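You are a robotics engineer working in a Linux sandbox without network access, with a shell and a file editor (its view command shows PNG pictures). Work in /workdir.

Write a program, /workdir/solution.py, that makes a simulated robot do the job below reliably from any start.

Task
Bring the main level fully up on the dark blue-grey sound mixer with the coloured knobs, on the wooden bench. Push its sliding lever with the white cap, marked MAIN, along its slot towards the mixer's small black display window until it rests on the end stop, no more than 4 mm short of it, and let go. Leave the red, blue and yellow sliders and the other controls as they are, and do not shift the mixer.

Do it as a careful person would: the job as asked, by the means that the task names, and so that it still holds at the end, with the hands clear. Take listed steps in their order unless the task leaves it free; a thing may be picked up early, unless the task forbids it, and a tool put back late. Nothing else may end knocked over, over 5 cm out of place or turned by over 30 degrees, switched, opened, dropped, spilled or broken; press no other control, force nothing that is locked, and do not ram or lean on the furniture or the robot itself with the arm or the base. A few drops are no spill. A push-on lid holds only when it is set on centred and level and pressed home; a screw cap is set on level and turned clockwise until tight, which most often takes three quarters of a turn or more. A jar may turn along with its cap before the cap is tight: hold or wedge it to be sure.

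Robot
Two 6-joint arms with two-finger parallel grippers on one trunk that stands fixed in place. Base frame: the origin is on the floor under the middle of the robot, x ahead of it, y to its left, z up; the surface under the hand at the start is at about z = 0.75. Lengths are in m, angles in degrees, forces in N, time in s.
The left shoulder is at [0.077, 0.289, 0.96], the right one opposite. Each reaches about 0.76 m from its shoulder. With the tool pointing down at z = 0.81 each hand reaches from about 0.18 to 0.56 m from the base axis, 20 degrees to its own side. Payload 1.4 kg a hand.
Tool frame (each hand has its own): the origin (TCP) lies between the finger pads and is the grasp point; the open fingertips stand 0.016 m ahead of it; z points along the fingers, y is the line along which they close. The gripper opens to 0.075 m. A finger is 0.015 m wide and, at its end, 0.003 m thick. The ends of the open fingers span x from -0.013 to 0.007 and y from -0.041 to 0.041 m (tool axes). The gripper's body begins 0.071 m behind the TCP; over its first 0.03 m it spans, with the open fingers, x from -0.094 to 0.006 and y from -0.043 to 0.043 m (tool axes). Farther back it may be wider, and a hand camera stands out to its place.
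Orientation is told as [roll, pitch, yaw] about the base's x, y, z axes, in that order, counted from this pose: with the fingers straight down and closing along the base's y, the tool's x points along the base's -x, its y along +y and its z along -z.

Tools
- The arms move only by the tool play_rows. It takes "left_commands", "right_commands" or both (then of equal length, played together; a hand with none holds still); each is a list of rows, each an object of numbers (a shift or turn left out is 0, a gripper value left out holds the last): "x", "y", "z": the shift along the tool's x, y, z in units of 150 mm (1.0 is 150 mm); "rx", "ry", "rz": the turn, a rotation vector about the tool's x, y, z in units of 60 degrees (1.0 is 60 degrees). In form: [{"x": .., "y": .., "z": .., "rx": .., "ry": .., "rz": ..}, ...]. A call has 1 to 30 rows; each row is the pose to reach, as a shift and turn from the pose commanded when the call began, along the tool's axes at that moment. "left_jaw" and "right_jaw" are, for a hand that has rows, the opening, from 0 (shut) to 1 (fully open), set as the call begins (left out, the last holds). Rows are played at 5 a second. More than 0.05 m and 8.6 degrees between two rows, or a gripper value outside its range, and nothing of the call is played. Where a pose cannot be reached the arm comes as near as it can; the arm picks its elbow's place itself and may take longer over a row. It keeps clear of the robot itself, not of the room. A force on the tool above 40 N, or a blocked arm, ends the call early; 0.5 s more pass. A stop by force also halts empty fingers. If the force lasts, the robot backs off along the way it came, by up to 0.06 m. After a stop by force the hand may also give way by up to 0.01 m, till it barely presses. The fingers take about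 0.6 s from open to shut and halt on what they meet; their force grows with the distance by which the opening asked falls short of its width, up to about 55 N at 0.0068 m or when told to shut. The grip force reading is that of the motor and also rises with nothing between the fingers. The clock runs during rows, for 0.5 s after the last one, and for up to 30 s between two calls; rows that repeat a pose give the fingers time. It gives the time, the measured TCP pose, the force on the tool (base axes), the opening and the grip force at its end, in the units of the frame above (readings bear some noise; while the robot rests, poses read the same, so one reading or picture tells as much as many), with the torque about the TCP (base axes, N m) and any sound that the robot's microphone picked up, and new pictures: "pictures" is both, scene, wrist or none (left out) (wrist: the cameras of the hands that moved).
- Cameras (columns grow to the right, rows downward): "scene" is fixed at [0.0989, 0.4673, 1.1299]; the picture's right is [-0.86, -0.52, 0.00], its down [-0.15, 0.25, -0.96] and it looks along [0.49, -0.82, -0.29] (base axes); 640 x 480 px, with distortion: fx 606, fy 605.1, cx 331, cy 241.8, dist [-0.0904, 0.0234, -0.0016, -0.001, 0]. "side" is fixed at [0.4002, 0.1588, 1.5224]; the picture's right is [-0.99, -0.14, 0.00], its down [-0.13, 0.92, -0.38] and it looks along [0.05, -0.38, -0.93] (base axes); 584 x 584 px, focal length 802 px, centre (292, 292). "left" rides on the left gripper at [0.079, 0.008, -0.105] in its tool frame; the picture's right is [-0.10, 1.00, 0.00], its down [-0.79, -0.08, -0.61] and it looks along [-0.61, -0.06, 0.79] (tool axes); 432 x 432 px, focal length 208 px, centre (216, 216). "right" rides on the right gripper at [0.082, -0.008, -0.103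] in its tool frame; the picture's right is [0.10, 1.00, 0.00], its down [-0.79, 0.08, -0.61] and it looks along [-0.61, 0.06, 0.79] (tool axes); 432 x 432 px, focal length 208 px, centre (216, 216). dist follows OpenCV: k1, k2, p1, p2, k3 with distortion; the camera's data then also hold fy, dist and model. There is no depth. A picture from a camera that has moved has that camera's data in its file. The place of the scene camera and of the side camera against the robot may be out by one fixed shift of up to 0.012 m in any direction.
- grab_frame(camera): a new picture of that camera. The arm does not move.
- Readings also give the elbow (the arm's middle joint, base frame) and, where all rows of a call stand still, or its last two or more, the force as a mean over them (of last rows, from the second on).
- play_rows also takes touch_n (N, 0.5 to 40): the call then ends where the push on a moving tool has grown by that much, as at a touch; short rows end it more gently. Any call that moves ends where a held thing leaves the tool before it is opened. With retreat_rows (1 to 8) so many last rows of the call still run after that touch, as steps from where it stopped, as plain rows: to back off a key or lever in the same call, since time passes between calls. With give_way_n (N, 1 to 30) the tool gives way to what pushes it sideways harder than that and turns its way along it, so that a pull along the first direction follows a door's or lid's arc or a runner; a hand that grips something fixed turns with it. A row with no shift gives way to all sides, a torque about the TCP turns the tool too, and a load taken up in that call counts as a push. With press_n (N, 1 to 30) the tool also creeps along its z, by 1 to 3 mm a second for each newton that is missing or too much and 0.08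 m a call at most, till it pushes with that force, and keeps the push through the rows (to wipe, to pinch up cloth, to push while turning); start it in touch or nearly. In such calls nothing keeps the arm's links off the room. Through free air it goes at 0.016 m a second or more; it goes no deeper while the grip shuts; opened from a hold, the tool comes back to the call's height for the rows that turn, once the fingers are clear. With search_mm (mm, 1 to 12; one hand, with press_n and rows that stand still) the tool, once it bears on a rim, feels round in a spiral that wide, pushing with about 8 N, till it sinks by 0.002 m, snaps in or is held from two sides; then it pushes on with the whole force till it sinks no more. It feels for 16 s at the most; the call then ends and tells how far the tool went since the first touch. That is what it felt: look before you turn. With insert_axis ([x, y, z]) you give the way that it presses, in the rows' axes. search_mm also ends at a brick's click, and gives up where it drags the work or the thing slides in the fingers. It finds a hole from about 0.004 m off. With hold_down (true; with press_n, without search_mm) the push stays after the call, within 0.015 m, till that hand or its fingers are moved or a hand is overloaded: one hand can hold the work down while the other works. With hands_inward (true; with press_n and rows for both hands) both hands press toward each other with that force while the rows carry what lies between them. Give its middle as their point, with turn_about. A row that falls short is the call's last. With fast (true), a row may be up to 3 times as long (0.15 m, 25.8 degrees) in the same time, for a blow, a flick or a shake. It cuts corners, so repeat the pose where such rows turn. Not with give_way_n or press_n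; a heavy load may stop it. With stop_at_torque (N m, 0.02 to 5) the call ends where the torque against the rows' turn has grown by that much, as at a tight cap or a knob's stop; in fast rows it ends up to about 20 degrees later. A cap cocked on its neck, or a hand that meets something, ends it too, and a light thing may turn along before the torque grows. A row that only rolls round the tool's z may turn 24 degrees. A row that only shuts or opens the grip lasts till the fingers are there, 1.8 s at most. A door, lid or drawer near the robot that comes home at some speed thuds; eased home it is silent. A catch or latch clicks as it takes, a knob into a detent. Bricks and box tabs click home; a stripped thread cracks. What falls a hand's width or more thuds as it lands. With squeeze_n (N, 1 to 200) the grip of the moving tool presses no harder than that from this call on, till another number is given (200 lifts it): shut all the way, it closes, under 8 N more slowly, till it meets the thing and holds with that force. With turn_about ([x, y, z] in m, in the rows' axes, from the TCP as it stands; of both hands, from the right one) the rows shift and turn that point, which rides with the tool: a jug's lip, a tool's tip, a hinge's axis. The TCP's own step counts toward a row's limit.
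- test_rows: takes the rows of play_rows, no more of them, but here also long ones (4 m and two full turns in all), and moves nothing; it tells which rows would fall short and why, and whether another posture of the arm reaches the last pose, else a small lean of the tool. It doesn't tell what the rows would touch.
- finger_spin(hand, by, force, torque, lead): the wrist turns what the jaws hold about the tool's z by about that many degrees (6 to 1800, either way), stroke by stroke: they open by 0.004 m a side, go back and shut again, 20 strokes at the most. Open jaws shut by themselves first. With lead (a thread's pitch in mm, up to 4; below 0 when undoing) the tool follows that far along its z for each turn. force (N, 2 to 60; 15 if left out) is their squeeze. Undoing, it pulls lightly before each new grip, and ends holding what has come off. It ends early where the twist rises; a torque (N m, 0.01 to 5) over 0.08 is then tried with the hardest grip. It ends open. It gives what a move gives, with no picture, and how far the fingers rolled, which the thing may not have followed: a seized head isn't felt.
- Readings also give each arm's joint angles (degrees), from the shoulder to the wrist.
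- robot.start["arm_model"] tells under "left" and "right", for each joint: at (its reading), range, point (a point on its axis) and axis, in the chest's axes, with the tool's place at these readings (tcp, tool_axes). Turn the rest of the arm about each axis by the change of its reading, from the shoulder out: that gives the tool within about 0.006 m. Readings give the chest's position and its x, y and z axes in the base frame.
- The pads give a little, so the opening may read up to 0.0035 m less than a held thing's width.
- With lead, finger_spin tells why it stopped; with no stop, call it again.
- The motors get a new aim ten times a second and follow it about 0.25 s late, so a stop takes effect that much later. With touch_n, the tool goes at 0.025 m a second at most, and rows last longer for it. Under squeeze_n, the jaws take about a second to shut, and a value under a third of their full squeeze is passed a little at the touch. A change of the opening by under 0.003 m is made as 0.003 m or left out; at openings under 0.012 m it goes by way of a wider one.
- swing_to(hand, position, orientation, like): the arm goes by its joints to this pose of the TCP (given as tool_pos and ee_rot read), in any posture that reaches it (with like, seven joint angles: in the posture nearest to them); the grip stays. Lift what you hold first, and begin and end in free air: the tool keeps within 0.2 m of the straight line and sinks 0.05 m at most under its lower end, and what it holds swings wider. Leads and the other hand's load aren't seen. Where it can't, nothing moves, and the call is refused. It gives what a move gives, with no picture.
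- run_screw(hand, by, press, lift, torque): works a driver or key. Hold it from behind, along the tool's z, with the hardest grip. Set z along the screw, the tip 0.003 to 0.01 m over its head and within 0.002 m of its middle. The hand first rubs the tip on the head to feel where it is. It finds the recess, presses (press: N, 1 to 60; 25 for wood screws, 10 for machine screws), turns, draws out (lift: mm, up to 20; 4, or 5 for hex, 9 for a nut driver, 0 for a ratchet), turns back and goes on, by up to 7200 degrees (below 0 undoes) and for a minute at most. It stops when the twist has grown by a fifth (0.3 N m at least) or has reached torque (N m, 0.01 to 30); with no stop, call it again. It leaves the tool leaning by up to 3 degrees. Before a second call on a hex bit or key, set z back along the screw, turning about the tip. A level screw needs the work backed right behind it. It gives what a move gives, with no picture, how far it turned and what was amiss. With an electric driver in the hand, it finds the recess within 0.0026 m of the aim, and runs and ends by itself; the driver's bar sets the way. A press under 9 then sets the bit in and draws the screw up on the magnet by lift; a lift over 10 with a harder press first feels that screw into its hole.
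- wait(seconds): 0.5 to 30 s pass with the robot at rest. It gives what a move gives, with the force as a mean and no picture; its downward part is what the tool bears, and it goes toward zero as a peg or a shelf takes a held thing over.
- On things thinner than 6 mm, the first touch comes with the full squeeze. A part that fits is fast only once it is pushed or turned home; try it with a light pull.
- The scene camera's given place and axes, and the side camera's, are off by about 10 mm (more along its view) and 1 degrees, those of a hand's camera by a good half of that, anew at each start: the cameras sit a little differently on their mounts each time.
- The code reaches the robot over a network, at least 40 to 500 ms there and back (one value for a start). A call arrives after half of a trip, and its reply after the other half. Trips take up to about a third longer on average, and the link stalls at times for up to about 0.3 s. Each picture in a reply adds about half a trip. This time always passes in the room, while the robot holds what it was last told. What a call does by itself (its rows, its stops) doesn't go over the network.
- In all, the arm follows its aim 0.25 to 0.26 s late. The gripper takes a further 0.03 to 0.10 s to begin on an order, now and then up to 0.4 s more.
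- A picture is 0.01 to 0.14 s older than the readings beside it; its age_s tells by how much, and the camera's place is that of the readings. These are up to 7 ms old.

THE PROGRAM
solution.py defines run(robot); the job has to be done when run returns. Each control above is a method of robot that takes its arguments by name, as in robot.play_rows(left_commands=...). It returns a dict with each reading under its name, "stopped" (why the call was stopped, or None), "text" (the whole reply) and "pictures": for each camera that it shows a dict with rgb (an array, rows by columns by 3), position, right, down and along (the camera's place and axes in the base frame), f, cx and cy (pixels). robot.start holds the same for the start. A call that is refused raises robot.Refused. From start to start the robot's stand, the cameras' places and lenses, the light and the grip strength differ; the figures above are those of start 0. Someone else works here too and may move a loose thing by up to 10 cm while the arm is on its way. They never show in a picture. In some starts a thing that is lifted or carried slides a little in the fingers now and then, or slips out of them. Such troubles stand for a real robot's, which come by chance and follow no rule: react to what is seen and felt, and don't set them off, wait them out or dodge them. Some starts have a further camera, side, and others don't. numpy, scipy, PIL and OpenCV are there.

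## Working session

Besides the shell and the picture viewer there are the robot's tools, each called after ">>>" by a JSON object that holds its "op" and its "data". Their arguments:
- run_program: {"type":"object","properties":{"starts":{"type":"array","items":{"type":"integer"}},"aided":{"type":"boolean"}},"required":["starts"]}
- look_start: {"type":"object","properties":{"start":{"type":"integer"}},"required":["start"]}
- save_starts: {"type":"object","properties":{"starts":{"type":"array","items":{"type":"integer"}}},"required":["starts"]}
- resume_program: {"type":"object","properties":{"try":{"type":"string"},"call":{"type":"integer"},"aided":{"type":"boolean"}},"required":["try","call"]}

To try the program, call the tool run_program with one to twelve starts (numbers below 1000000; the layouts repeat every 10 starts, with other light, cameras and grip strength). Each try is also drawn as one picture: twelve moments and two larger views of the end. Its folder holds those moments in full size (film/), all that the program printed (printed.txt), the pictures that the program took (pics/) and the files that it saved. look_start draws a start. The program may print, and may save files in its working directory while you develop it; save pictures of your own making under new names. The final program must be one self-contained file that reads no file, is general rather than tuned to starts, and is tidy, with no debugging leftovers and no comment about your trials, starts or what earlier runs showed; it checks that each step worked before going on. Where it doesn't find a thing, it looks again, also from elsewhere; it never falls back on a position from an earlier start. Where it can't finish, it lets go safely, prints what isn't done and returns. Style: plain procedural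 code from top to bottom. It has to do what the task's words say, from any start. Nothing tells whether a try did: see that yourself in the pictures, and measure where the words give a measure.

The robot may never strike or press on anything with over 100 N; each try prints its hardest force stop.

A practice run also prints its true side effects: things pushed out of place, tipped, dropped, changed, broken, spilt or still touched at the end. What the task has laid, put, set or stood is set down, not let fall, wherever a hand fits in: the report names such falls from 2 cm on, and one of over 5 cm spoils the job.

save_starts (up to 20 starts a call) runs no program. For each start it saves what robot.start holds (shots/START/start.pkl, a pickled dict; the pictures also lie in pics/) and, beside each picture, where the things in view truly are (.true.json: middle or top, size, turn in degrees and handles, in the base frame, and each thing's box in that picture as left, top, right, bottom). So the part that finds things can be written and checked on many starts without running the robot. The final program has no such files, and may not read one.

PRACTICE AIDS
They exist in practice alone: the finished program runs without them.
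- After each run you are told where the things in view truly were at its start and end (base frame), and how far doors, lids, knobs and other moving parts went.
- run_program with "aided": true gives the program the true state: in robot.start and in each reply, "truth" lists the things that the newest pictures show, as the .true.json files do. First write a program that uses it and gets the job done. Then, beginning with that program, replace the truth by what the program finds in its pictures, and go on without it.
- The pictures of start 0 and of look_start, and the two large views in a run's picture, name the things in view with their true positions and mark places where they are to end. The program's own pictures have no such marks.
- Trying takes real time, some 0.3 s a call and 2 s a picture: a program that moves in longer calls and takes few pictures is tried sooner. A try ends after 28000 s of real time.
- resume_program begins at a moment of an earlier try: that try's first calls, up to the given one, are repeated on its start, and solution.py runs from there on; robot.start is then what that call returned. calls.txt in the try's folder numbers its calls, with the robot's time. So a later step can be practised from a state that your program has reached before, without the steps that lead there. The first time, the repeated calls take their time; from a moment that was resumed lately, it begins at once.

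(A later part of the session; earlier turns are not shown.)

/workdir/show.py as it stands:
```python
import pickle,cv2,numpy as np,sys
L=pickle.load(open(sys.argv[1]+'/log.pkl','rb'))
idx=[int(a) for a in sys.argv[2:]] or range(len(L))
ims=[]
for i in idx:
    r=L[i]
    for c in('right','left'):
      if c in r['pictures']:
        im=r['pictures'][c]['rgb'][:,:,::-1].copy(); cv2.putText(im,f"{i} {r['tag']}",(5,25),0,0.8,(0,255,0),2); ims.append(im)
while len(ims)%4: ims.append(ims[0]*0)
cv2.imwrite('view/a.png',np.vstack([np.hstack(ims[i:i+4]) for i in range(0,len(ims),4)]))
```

```bash
cd /workdir && cat runs/005_start2/printed.txt | cut -c1-200; python show.py runs/005_start2 0 1 2 3 4 5 6 7 8 9 10 11
```

```text
tip [ -4.7 -14.2 140.4]
0 right t 9.7 tip [-62.9  23.6 159.5] gap 40.8 lev [-0.  -0.5 -0.6 -0.8] q 0.90 rd-aim [-1.1 -1.6  1.4] F [-3.7, -5.8, -2.1] rot [2.9 0.9 2.5]
1 right t 13.3 tip [-81.8   3.2  62.5] gap 73.9 lev [14.1 -0.2 -1.5 -1.6] q 0.85 rd-aim [-1.5  1.6 -5.7] F [3.3, 3.3, -0.3] rot [3.  0.8 2.3]
2 right t 16.1 tip [-54.3  -1.1  39.7] gap 49.2 lev [16.9  0.5 -2.1 -1.6] q 0.82 rd-aim [-1.7 -1.1  1.2] F [-3.1, -2.3, -0.4] rot [3.  0.5 2.4]
3 right t 19.3 tip [-34.5   1.5  12.9] gap 12.1 lev [-0.3 -1.3 -2.3 -1. ] q 0.83 rd-aim [-2.8 -1.2  2.5] F [-3.6, -1.8, 0.6] rot [2.8 0.4 2.3]
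4 right t 21.7 tip [-32.4   3.1   9.1] gap 7.4 lev [-3.  -1.5 -1.7 -1.2] q 0.81 rd-aim [2.8 2.2 6.6] F [-0.1, 2.0, 1.6] rot [2.9 0.3 2.5]
5 right t 24.3 tip [-29.   -1.8   1. ] gap 7.0 lev [ 0.   0.2 -0.8 -1. ] q 0.81 rd-aim [-4.7 -0.4  3.1] F [-4.5, -2.9, 1.8] rot [2.9 0.2 2.4]
6 right t 26.8 tip [-28.2  -1.5   1.3] gap 6.2 lev [ 0.  -0.4 -0.9 -1. ] q 0.81 rd-aim [-8.8 -2.2  1.3] F [-6.2, -3.3, 1.4] rot [2.9 0.2 2.3]
overshoot
7 right t 29.6 tip [-22.2  -0.9   2. ] gap 6.5 lev [ 6.3 -0.  -2.2 -1. ] q 0.81 rd-aim [-7.1 -1.9  2.2] F [-4.9, -3.3, 1.9] rot [2.9 0.1 2.3]
8 right t 32.1 tip [-15.9   0.6   1.6] gap -8.1 lev [-2.  -0.1 -0.6 -0.9] q 0.80 rd-aim [-5.1 -0.6  2. ] F [-4.9, -2.8, 1.3] rot [2.9 0.1 2.3]
9 right t 35.0 tip [-10.8   1.2   1.5] gap -6.8 lev [ 4.4 -0.9 -0.1 -0.6] q 0.80 rd-aim [-3.8 -0.3  1.7] F [-5.1, -3.5, 1.0] rot [2.9 0.1 2.4]
10 right t 37.6 tip [-6.4  1.5  1.7] gap -11.5 lev [ 4.1 -2.4 -0.2 -0.8] q 0.79 rd-aim [-3.5 -0.6  2.3] F [-5.3, -3.5, 0.0] rot [2.8 0.  2.3]
11 right t 40.4 tip [-1.6  1.9  1.5] gap -16.7 lev [ 3.8 -2.4  0.3 -0.7] q 0.79 rd-aim [-2.2 -0.4  2. ] F [-4.9, -2.7, 0.0] rot [2.8 0.1 2.4]
12 right t 43.2 tip [2.2 2.5 1.4] gap -21.0 lev [ 3.3 -2.2  0.5 -0.4] q 0.79 rd-aim [-2.8 -0.1  2.2] F [-4.3, -3.4, -0.2] rot [2.8 0.1 2.4]
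13 right t 46.2 tip [5.9 3.7 1.5] gap -25.4 lev [ 2.4 -2.4  0.4 -0.4] q 0.78 rd-aim [-3.   0.7  2.3] F [-5.2, -2.9, 1.2] rot [2.9 0.1 2.4]
14 right t 49.4 tip [-16.4  -0.5  25.4] gap 25.5 lev [31.1 -1.5 -0.6 -0.9] q 0.81 rd-aim [ 2.8  0.8 -3.4] F [4.4, 2.9, -0.8] rot [2.9 0.2 2.6]
15 right t 52.4 tip [-30.4  -4.7  54.1] gap 43.9 lev [35.5 -2.3 -2.9 -1.2] q 0.77 rd-aim [-1.1 -2.8 -9.7] F [0.0, -0.3, -2.4] rot [2.9 0.3 2.5]
touch
16 right t 55.6 tip [-2.6  6.7 33.2] gap 19.3 lev [38.7 -0.2 -2.5 -0.4] q 0.76 rd-aim [-1.9  0.1  2.8] F [-1.9, 0.3, 0.8] rot [2.8 0.2 2.3]
17 right t 58.9 tip [ 9.   3.5 10. ] gap -0.5 lev [30.6  0.5  0.2 -0.5] q 0.81 rd-aim [1.4 2.8 7.8] F [-1.0, 0.7, 1.1] rot [2.8 0.1 2.5]
18 right t 62.0 tip [9.6 3.3 9.7] gap -0.5 lev [31.   0.6  0.4 -0.4] q 0.81 rd-aim [ 1.   2.3 10.6] F [-1.0, 0.0, 2.6] rot [2.8 0.2 2.4]
19 right t 64.5 tip [11.3  3.3  9.6] gap -1.2 lev [32.1  0.6  0.3 -0.5] q 0.81 rd-aim [ 1.7  2.3 13.2] F [-3.6, -1.9, 3.8] rot [2.8 0.2 2.5]
20 right t 67.5 tip [15.4  3.4  9.5] gap -1.2 lev [36.1  0.4  0.3 -0.7] q 0.81 rd-aim [ 4.3  2.8 15.8] F [-5.2, -3.1, 4.2] rot [2.7 0.1 2.5]
21 right t 70.6 tip [19.7  3.4  9.3] gap -1.6 lev [40.1  0.5  0.3 -0.6] q 0.81 rd-aim [ 7.1  3.  18.4] F [-4.6, -3.0, 5.0] rot [2.8 0.2 2.6]
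22 right t 73.5 tip [22.8  3.4  9.3] gap -1.3 lev [43.4  0.5  0.3 -0.7] q 0.81 rd-aim [ 8.9  2.9 21.3] F [-3.7, -4.2, 4.6] rot [2.8 0.2 2.7]
23 right t 76.2 tip [26.2  3.5  9.2] gap -1.2 lev [47.1  0.5  0.3 -0.4] q 0.81 rd-aim [11.   3.2 24.1] F [-5.1, -2.8, 5.4] rot [2.8 0.2 2.7]
tip [ -4.7 -14.2 140.4]
24 right t 86.0 tip [-60.   24.8 161.4] gap 84.4 lev [46.5 -0.6 -0.5 -0.6] q 0.90 rd-aim [1.8 0.  3.5] F [-4.8, -6.5, -3.7] rot [2.8 0.9 2.5]
25 right t 89.7 tip [-36.2   5.2  74.8] gap 61.2 lev [47.   0.1 -1.1 -1.1] q 0.87 rd-aim [1.8 1.9 8.2] F [0.0, 0.2, 2.7] rot [2.8 0.5 2.3]
26 right t 92.8 tip [-20.6   1.   31. ] gap 3.4 lev [ 4.8 -1.7 -2.9 -1.4] q 0.80 rd-aim [1.4 1.7 7.2] F [-0.4, 0.1, 1.8] rot [2.9 0.3 2.4]
27 right t 96.0 tip [-43.7  -8.3  -0.5] gap 21.7 lev [ 0.  -1.2 -0.7 -1.7] q 0.77 rd-aim [-0.2 -2.7 -4.8] F [3.6, 2.9, -1.8] rot [ 2.6 -1.2  1.7]
28 right t 98.5 tip [-36.6   1.4  12. ] gap 11.7 lev [-2.9 -2.1 -2.5 -2.5] q 0.73 rd-aim [ 1.1 -1.6  1.9] F [-2.2, -2.9, 0.1] rot [ 2.5 -1.8  1.8]
29 right t 101.3 tip [-29.1   5.3   9.4] gap 4.1 lev [-3.  -1.5 -3.  -1.7] q 0.73 rd-aim [-1.8  0.7  4.1] F [-2.8, -2.9, 0.4] rot [ 2.6 -1.9  1.6]
30 right t 104.3 tip [-21.9  -0.4   4.5] gap -2.3 lev [-2.2 -0.1 -0.6 -0.8] q 0.81 rd-aim [-2.4 -1.5  3.1] F [-4.2, -2.9, 0.3] rot [2.9 0.1 2.3]
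31 right t 107.2 tip [-13.4   2.    3.2] gap -3.6 lev [ 5.  -1.7 -0.7 -1.1] q 0.80 rd-aim [-1.   0.   2.6] F [-4.1, -2.9, 0.4] rot [2.8 0.1 2.3]
32 right t 110.3 tip [-4.4  1.6  4.1] gap -11.5 lev [ 6.2 -2.7  0.1 -1.3] q 0.79 rd-aim [-0.3  1.1  3.6] F [-3.4, -2.8, 1.1] rot [2.8 0.1 2.4]
Setback: the fingers are not behind the cap
tip [ -2.7 -12.6 145.8]
33 left t 123.5 tip [-62.4  20.5 155. ] gap 87.1 lev [46.7 -0.6 -0.7 -0.3] q 0.90 rd-aim [0.2 0.1 2. ] F [0.1, 0.0, 0.9] rot [-2.  -1.7 -1.5]
34 left t 127.1 tip [-38.3  -3.   74.6] gap 65.9 lev [49.6 -0.  -1.5 -1. ] q 0.82 rd-aim [-1.5 -1.1  5.5] F [-2.0, 1.3, 1.0] rot [-2.  -1.9 -1.2]
35 left t 130.2 tip [-15.9  -0.1  35.5] gap 42.9 lev [49.  -0.1 -1.4 -0.5] q 0.82 rd-aim [-0.3 -1.3  9. ] F [-0.6, -0.3, 2.3] rot [-1.9 -2.  -1.2]
36 left t 133.2 tip [-3.9  2.1  7.7] gap -14.1 lev [ 4.  -0.2  0.  -1.1] q 0.80 rd-aim [-3.1  1.   4.8] F [-3.8, 4.1, 0.0] rot [-2.  -2.1 -1.2]
37 left t 136.0 tip [-17.2   1.5   1.8] gap -6.9 lev [-2.1 -0.8 -0.4 -1.1] q 0.80 rd-aim [10.8 -1.1  2. ] F [7.1, -5.6, 0.6] rot [-2.  -2.1 -1.6]
38 left t 138.9 tip [-16.5  -2.5   6.7] gap 0.2 lev [ 5.8 -1.9 -0.5 -1. ] q 0.80 rd-aim [ 1.6 -1.3  4.7] F [-3.2, 4.3, 0.4] rot [-2.  -2.1 -1.3]
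39 left t 141.8 tip [-15.5  -2.9   5.6] gap 0.8 lev [ 7.3 -1.8 -0.3 -1.1] q 0.80 rd-aim [ 0.5 -2.1  4.6] F [-3.5, 3.7, 0.6] rot [-2.  -2.1 -1.2]
overshoot
40 left t 144.8 tip [-11.6  -1.8   5.6] gap -5.0 lev [ 5.4 -1.7 -0.2 -1.2] q 0.80 rd-aim [ 0.3 -1.   4.8] F [-3.6, 3.6, -0.8] rot [-2.  -2.1 -1.2]
41 left t 147.6 tip [-8.1 -2.6  5. ] gap -8.4 lev [ 5.5 -1.2 -0.5 -1. ] q 0.80 rd-aim [-0.1 -1.5  4.3] F [-5.1, 3.7, 0.5] rot [-2.  -2.1 -1.2]
42 left t 150.6 tip [-4.  -2.5  5.3] gap -11.3 lev [ 6.7 -0.3  0.1 -0.7] q 0.81 rd-aim [ 0.2 -1.2  4.7] F [-5.1, 3.6, 0.0] rot [-1.9 -2.  -1.1]
43 left t 153.5 tip [-0.7 -2.4  5.2] gap -14.9 lev [ 6.4 -2.7 -0.  -0.7] q 0.79 rd-aim [-0.7 -0.9  4.3] F [-4.1, 2.2, 0.8] rot [-1.9 -2.1 -1.2]
44 left t 156.1 tip [ 3.9 -2.4  5.7] gap -20.6 lev [ 5.4 -1.3  0.3 -0.5] q 0.79 rd-aim [ 0.1 -0.8  4.7] F [-5.7, 5.5, 0.5] rot [-1.9 -2.  -1.2]
45 left t 158.9 tip [ 7.8 -1.9  6.1] gap -24.7 lev [ 5.2 -2.2  0.2 -0.6] q 0.78 rd-aim [-0.  -0.2  5.2] F [-4.4, 4.1, 0.1] rot [-1.8 -2.  -1.2]
46 left t 162.0 tip [11.9 -2.5  5.4] gap -29.0 lev [ 4.9 -0.1  0.4 -0.6] q 0.79 rd-aim [-0.1 -0.7  4.5] F [-4.4, 3.6, -0.5] rot [-1.8 -2.  -1.2]
47 left t 165.2 tip [-14.9   0.1  25.4] gap -1.3 lev [ 5.8 -0.1 -0.3 -0.8] q 0.81 rd-aim [ 2.1 -1.  -4.5] F [3.7, -3.7, -0.8] rot [-2.  -2.1 -1.4]
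48 left t 168.0 tip [-29.4   3.6  55. ] gap 58.5 lev [51.1 -2.  -1.9 -0.7] q 0.81 rd-aim [ -2.2   2.3 -10. ] F [-1.8, 2.3, -2.1] rot [-2.1 -2.  -1.5]
touch
49 left t 170.9 tip [-0.7 -3.  34. ] gap 39.5 lev [60.8  0.2  0.  -0.1] q 0.79 rd-aim [-1.4  2.1  3.2] F [-4.8, 3.6, -0.3] rot [-1.9 -2.1 -1.2]
50 left t 173.8 tip [11.  -4.2 11.4] gap 14.5 lev [47.5  0.4  0.4 -0.6] q 0.80 rd-aim [ 2.2 -1.9  9.4] F [-0.2, 0.4, 2.2] rot [-1.8 -2.  -1.1]
51 left t 176.8 tip [10.5 -2.9  6.7] gap -27.4 lev [ 5.1  0.5  0.3 -0.5] q 0.79 rd-aim [ 0.4 -0.6  7.8] F [-1.8, 1.1, 1.8] rot [-1.9 -2.  -1.2]
52 left t 179.5 tip [11.7 -3.7  3.7] gap -29.7 lev [ 4.   0.6  0.4 -0.7] q 0.79 rd-aim [ 0.6 -1.1  7.2] F [-5.3, 4.8, 1.4] rot [-1.8 -2.  -1.2]
53 left t 182.2 tip [11.8 -3.7  1.7] gap -29.1 lev [ 4.7  0.6  0.3 -0.6] q 0.79 rd-aim [-0.2 -1.3  8.5] F [-3.9, 3.9, 2.1] rot [-1.8 -2.  -1.1]
54 left t 184.8 tip [11.9 -3.7  1.7] gap -29.2 lev [ 4.7  0.4  0.3 -0.6] q 0.79 rd-aim [-1.  -1.2 11.3] F [-4.6, 2.6, 3.4] rot [-1.9 -2.  -1.2]
55 left t 187.7 tip [12.  -3.7  1.7] gap -29.1 lev [ 4.9  0.6  0.3 -0.5] q 0.79 rd-aim [-2.  -1.2 14. ] F [-6.2, 4.2, 3.8] rot [-1.9 -2.  -1.2]
56 left t 190.4 tip [12.8 -4.1  1.7] gap -9.4 lev [25.4  0.7  0.4 -0.7] q 0.80 rd-aim [-2.  -1.7 17. ] F [-6.6, 4.9, 3.6] rot [-1.8 -2.  -1.1]
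tip [ -4.7 -14.2 140.4]
57 right t 200.7 tip [-62.5  24.9 159.8] gap 86.7 lev [46.2 -0.7 -0.9 -1. ] q 0.90 rd-aim [-0.4  0.5  2.1] F [-3.2, -4.9, -1.7] rot [2.7 0.9 2.3]
58 right t 204.1 tip [-33.4   4.3  76.2] gap 58.2 lev [46.8  0.3 -1.4 -0.7] q 0.87 rd-aim [2.7 1.  8. ] F [-0.8, -0.5, 1.8] rot [2.8 0.5 2.4]
59 right t 206.9 tip [-20.7   1.6  31.1] gap 5.3 lev [ 6.5 -0.7 -2.3 -0.8] q 0.82 rd-aim [2.  1.6 7.3] F [-0.1, 1.1, 1.4] rot [2.9 0.3 2.4]
60 right t 209.7 tip [-44.7  -6.3  -0.6] gap 22.7 lev [ 0.  -2.3 -1.4 -1.5] q 0.73 rd-aim [-0.9 -0.9 -6.5] F [3.2, 3.5, -1.8] rot [ 2.9 -2.9  2.1]
61 right t 212.2 tip [-35.8   1.3   9.5] gap 11.4 lev [-2.3 -2.1 -2.1 -1.6] q 0.73 rd-aim [ 0.2 -0.  -1. ] F [-2.0, -2.5, 0.1] rot [ 2.5 -1.9  1.9]
62 right t 214.7 tip [-25.3   4.1   8.2] gap 0.3 lev [-2.9 -2.6 -2.3 -1.3] q 0.72 rd-aim [0.2 1.2 2.5] F [-3.2, -3.6, 0.6] rot [ 2.6 -2.   1.8]
63 right t 217.3 tip [-15.2  -1.9   2.5] gap -9.3 lev [-2.5 -1.1 -0.8 -1.1] q 0.73 rd-aim [-1.6 -1.5  2.6] F [-4.6, -4.0, 0.6] rot [ 2.5 -1.9  1.6]
Setback: the fingers are not behind the cap
tip [ -2.7 -12.6 145.8]
64 left t 226.9 tip [-60.6  21.  156. ] gap 85.5 lev [46.9 -0.9 -0.6 -0.5] q 0.89 rd-aim [2.3 0.6 3. ] F [1.3, 0.1, 1.2] rot [-2.  -1.7 -1.4]
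65 left t 230.3 tip [-37.2  -2.   75.4] gap 62.2 lev [47.   0.2 -1.  -1. ] q 0.87 rd-aim [ 0.1 -1.   7.6] F [0.0, 0.3, 1.9] rot [-2.  -1.9 -1.4]
66 left t 233.4 tip [-21.3  -1.8  32.3] gap 44.6 lev [45.3  0.2 -0.8 -0.6] q 0.83 rd-aim [-0.6 -1.8  7.6] F [-1.8, 0.9, 1.3] rot [-1.9 -2.  -1.2]
67 left t 236.5 tip [-6.6  2.4  8. ] gap -10.4 lev [ 5.1  0.4  0.1 -0.4] q 0.81 rd-aim [-2.1  0.8  3.6] F [-4.5, 3.5, -0.3] rot [-2.  -2.1 -1.2]
68 left t 239.6 tip [-18.3   2.2   1.8] gap -5.9 lev [-2.2  0.4 -0.6 -1.1] q 0.81 rd-aim [10.  -0.3  0.6] F [5.0, -3.7, -0.5] rot [-2.  -2.1 -1.6]
69 left t 242.2 tip [-16.1  -2.4   7.7] gap 0.1 lev [ 6.  -2.2 -0.5 -0.8] q 0.80 rd-aim [ 2.1 -0.3  4.4] F [-5.1, 4.0, -0.6] rot [-1.9 -2.  -1.3]
70 left t 244.8 tip [-14.   -2.6   6.2] gap -2.3 lev [ 5.7 -1.9 -0.1 -0.8] q 0.80 rd-aim [ 0.5 -1.5  4.5] F [-4.6, 3.1, -0.2] rot [-1.9 -2.1 -1.2]
71 left t 247.6 tip [-12.9  -1.3   6.1] gap -3.3 lev [ 5.8 -2.6 -0.  -0.8] q 0.79 rd-aim [-0.5 -1.   5.2] F [-6.9, 6.7, 0.6] rot [-1.9 -2.1 -1.2]
overshoot
72 left t 250.5 tip [-7.3 -1.6  5.3] gap -8.8 lev [ 5.9 -2.2 -0.2 -1. ] q 0.79 rd-aim [ 1.  -1.1  4.5] F [-4.2, 2.9, 0.6] rot [-2.  -2.1 -1.2]
73 left t 253.4 tip [-3.9 -2.6  5.2] gap -11.4 lev [ 6.6 -2.1  0.2 -1. ] q 0.80 rd-aim [ 0.4 -1.9  4.3] F [-6.7, 6.1, 0.2] rot [-1.9 -2.  -1.2]
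74 left t 255.9 tip [ 0.7 -2.1  5.5] gap -17.6 lev [ 5.1 -1.9  0.1 -0.7] q 0.79 rd-aim [ 0.9 -1.7  4.9] F [-0.8, 1.5, 0.3] rot [-1.9 -2.1 -1.2]
75 left t 258.5 tip [ 4.3 -2.3  5.1] gap -10.3 lev [15.9 -0.1  0.2 -0.6] q 0.80 rd-aim [ 0.5 -1.5  4.3] F [-4.2, 4.4, 0.2] rot [-1.9 -2.1 -1.2]
76 left t 261.3 tip [ 8.7 -2.7  6. ] gap -25.5 lev [ 5.1  0.6  0.2 -0.6] q 0.79 rd-aim [ 0.9 -1.5  5.5] F [-4.4, 3.9, 0.2] rot [-1.9 -2.1 -1.2]
77 left t 264.2 tip [12.5 -3.4  5.4] gap -8.2 lev [26.3  0.6  0.4 -0.7] q 0.80 rd-aim [ 0.9 -2.3  4.9] F [-4.3, 4.4, -0.1] rot [-1.9 -2.  -1.2]
78 left t 267.1 tip [16.1 -3.3  6.2] gap -1.3 lev [36.8  0.4  0.3 -0.5] q 0.80 rd-aim [ 0.7 -2.1  5.6] F [-5.2, 3.2, -0.1] rot [-1.8 -2.  -1.2]
79 left t 270.2 tip [-12.2  -0.8  24.8] gap 20.9 lev [30.7 -1.7 -0.6 -0.6] q 0.81 rd-aim [ 1.5 -2.2 -5.1] F [2.3, -2.8, -1.1] rot [-1.9 -2.1 -1.4]
80 left t 273.4 tip [-25.3   2.8  53.4] gap 56.4 lev [53.1 -1.9 -2.  -1.2] q 0.80 rd-aim [ -1.6   1.3 -11.1] F [3.4, -3.6, -1.4] rot [-2.1 -2.  -1.5]
touch
81 left t 276.7 tip [-2.4 -2.9 33.3] gap 42.2 lev [61.8 -0.  -0.4 -0.2] q 0.79 rd-aim [-2.9  0.9  1. ] F [-3.7, 3.7, -0.6] rot [-1.9 -2.  -1.2]
82 left t 279.6 tip [10.  -4.4 13.3] gap 15.2 lev [47.2  0.5  0.3 -0.6] q 0.80 rd-aim [ 1.  -3.3  9.2] F [-1.6, 0.9, 1.4] rot [-1.8 -2.  -1.2]
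83 left t 282.4 tip [11.  -3.1  8.5] gap -27.4 lev [ 5.6  0.5  0.4 -0.5] q 0.79 rd-aim [ 1.2 -2.1  7.6] F [-0.4, 0.7, 2.5] rot [-1.9 -2.1 -1.1]
84 left t 285.1 tip [11.8 -3.2  6.9] gap -28.5 lev [ 5.3  0.4  0.4 -0.6] q 0.79 rd-aim [ 1.  -2.   8.8] F [0.3, 0.2, 1.2] rot [-1.9 -2.  -1.1]
85 left t 287.7 tip [12.5 -3.3  2.9] gap -30.5 lev [ 4.   0.6  0.4 -0.6] q 0.79 rd-aim [ 0.7 -2.   7.5] F [-2.5, 0.2, 2.9] rot [-1.9 -2.  -1.2]
86 left t 290.6 tip [13.  -2.9  1.6] gap -30.9 lev [ 4.   0.6  0.4 -0.5] q 0.79 rd-aim [ 0.2 -1.6  9.3] F [-0.3, 0.3, 2.7] rot [-1.9 -2.  -1.1]
87 left t 293.5 tip [13.1 -3.   1.7] gap -31.0 lev [ 4.1  0.7  0.3 -0.6] q 0.79 rd-aim [-0.6 -1.6 12. ] F [-5.9, 3.9, 3.0] rot [-1.9 -2.  -1.1]
88 left t 296.6 tip [13.4 -3.   1.6] gap -30.9 lev [ 4.4  0.6  0.3 -0.5] q 0.79 rd-aim [-1.4 -1.7 14.8] F [-6.9, 3.1, 3.7] rot [-1.8 -2.  -1.1]
Not done: MAIN was not seen at its end stop.
```

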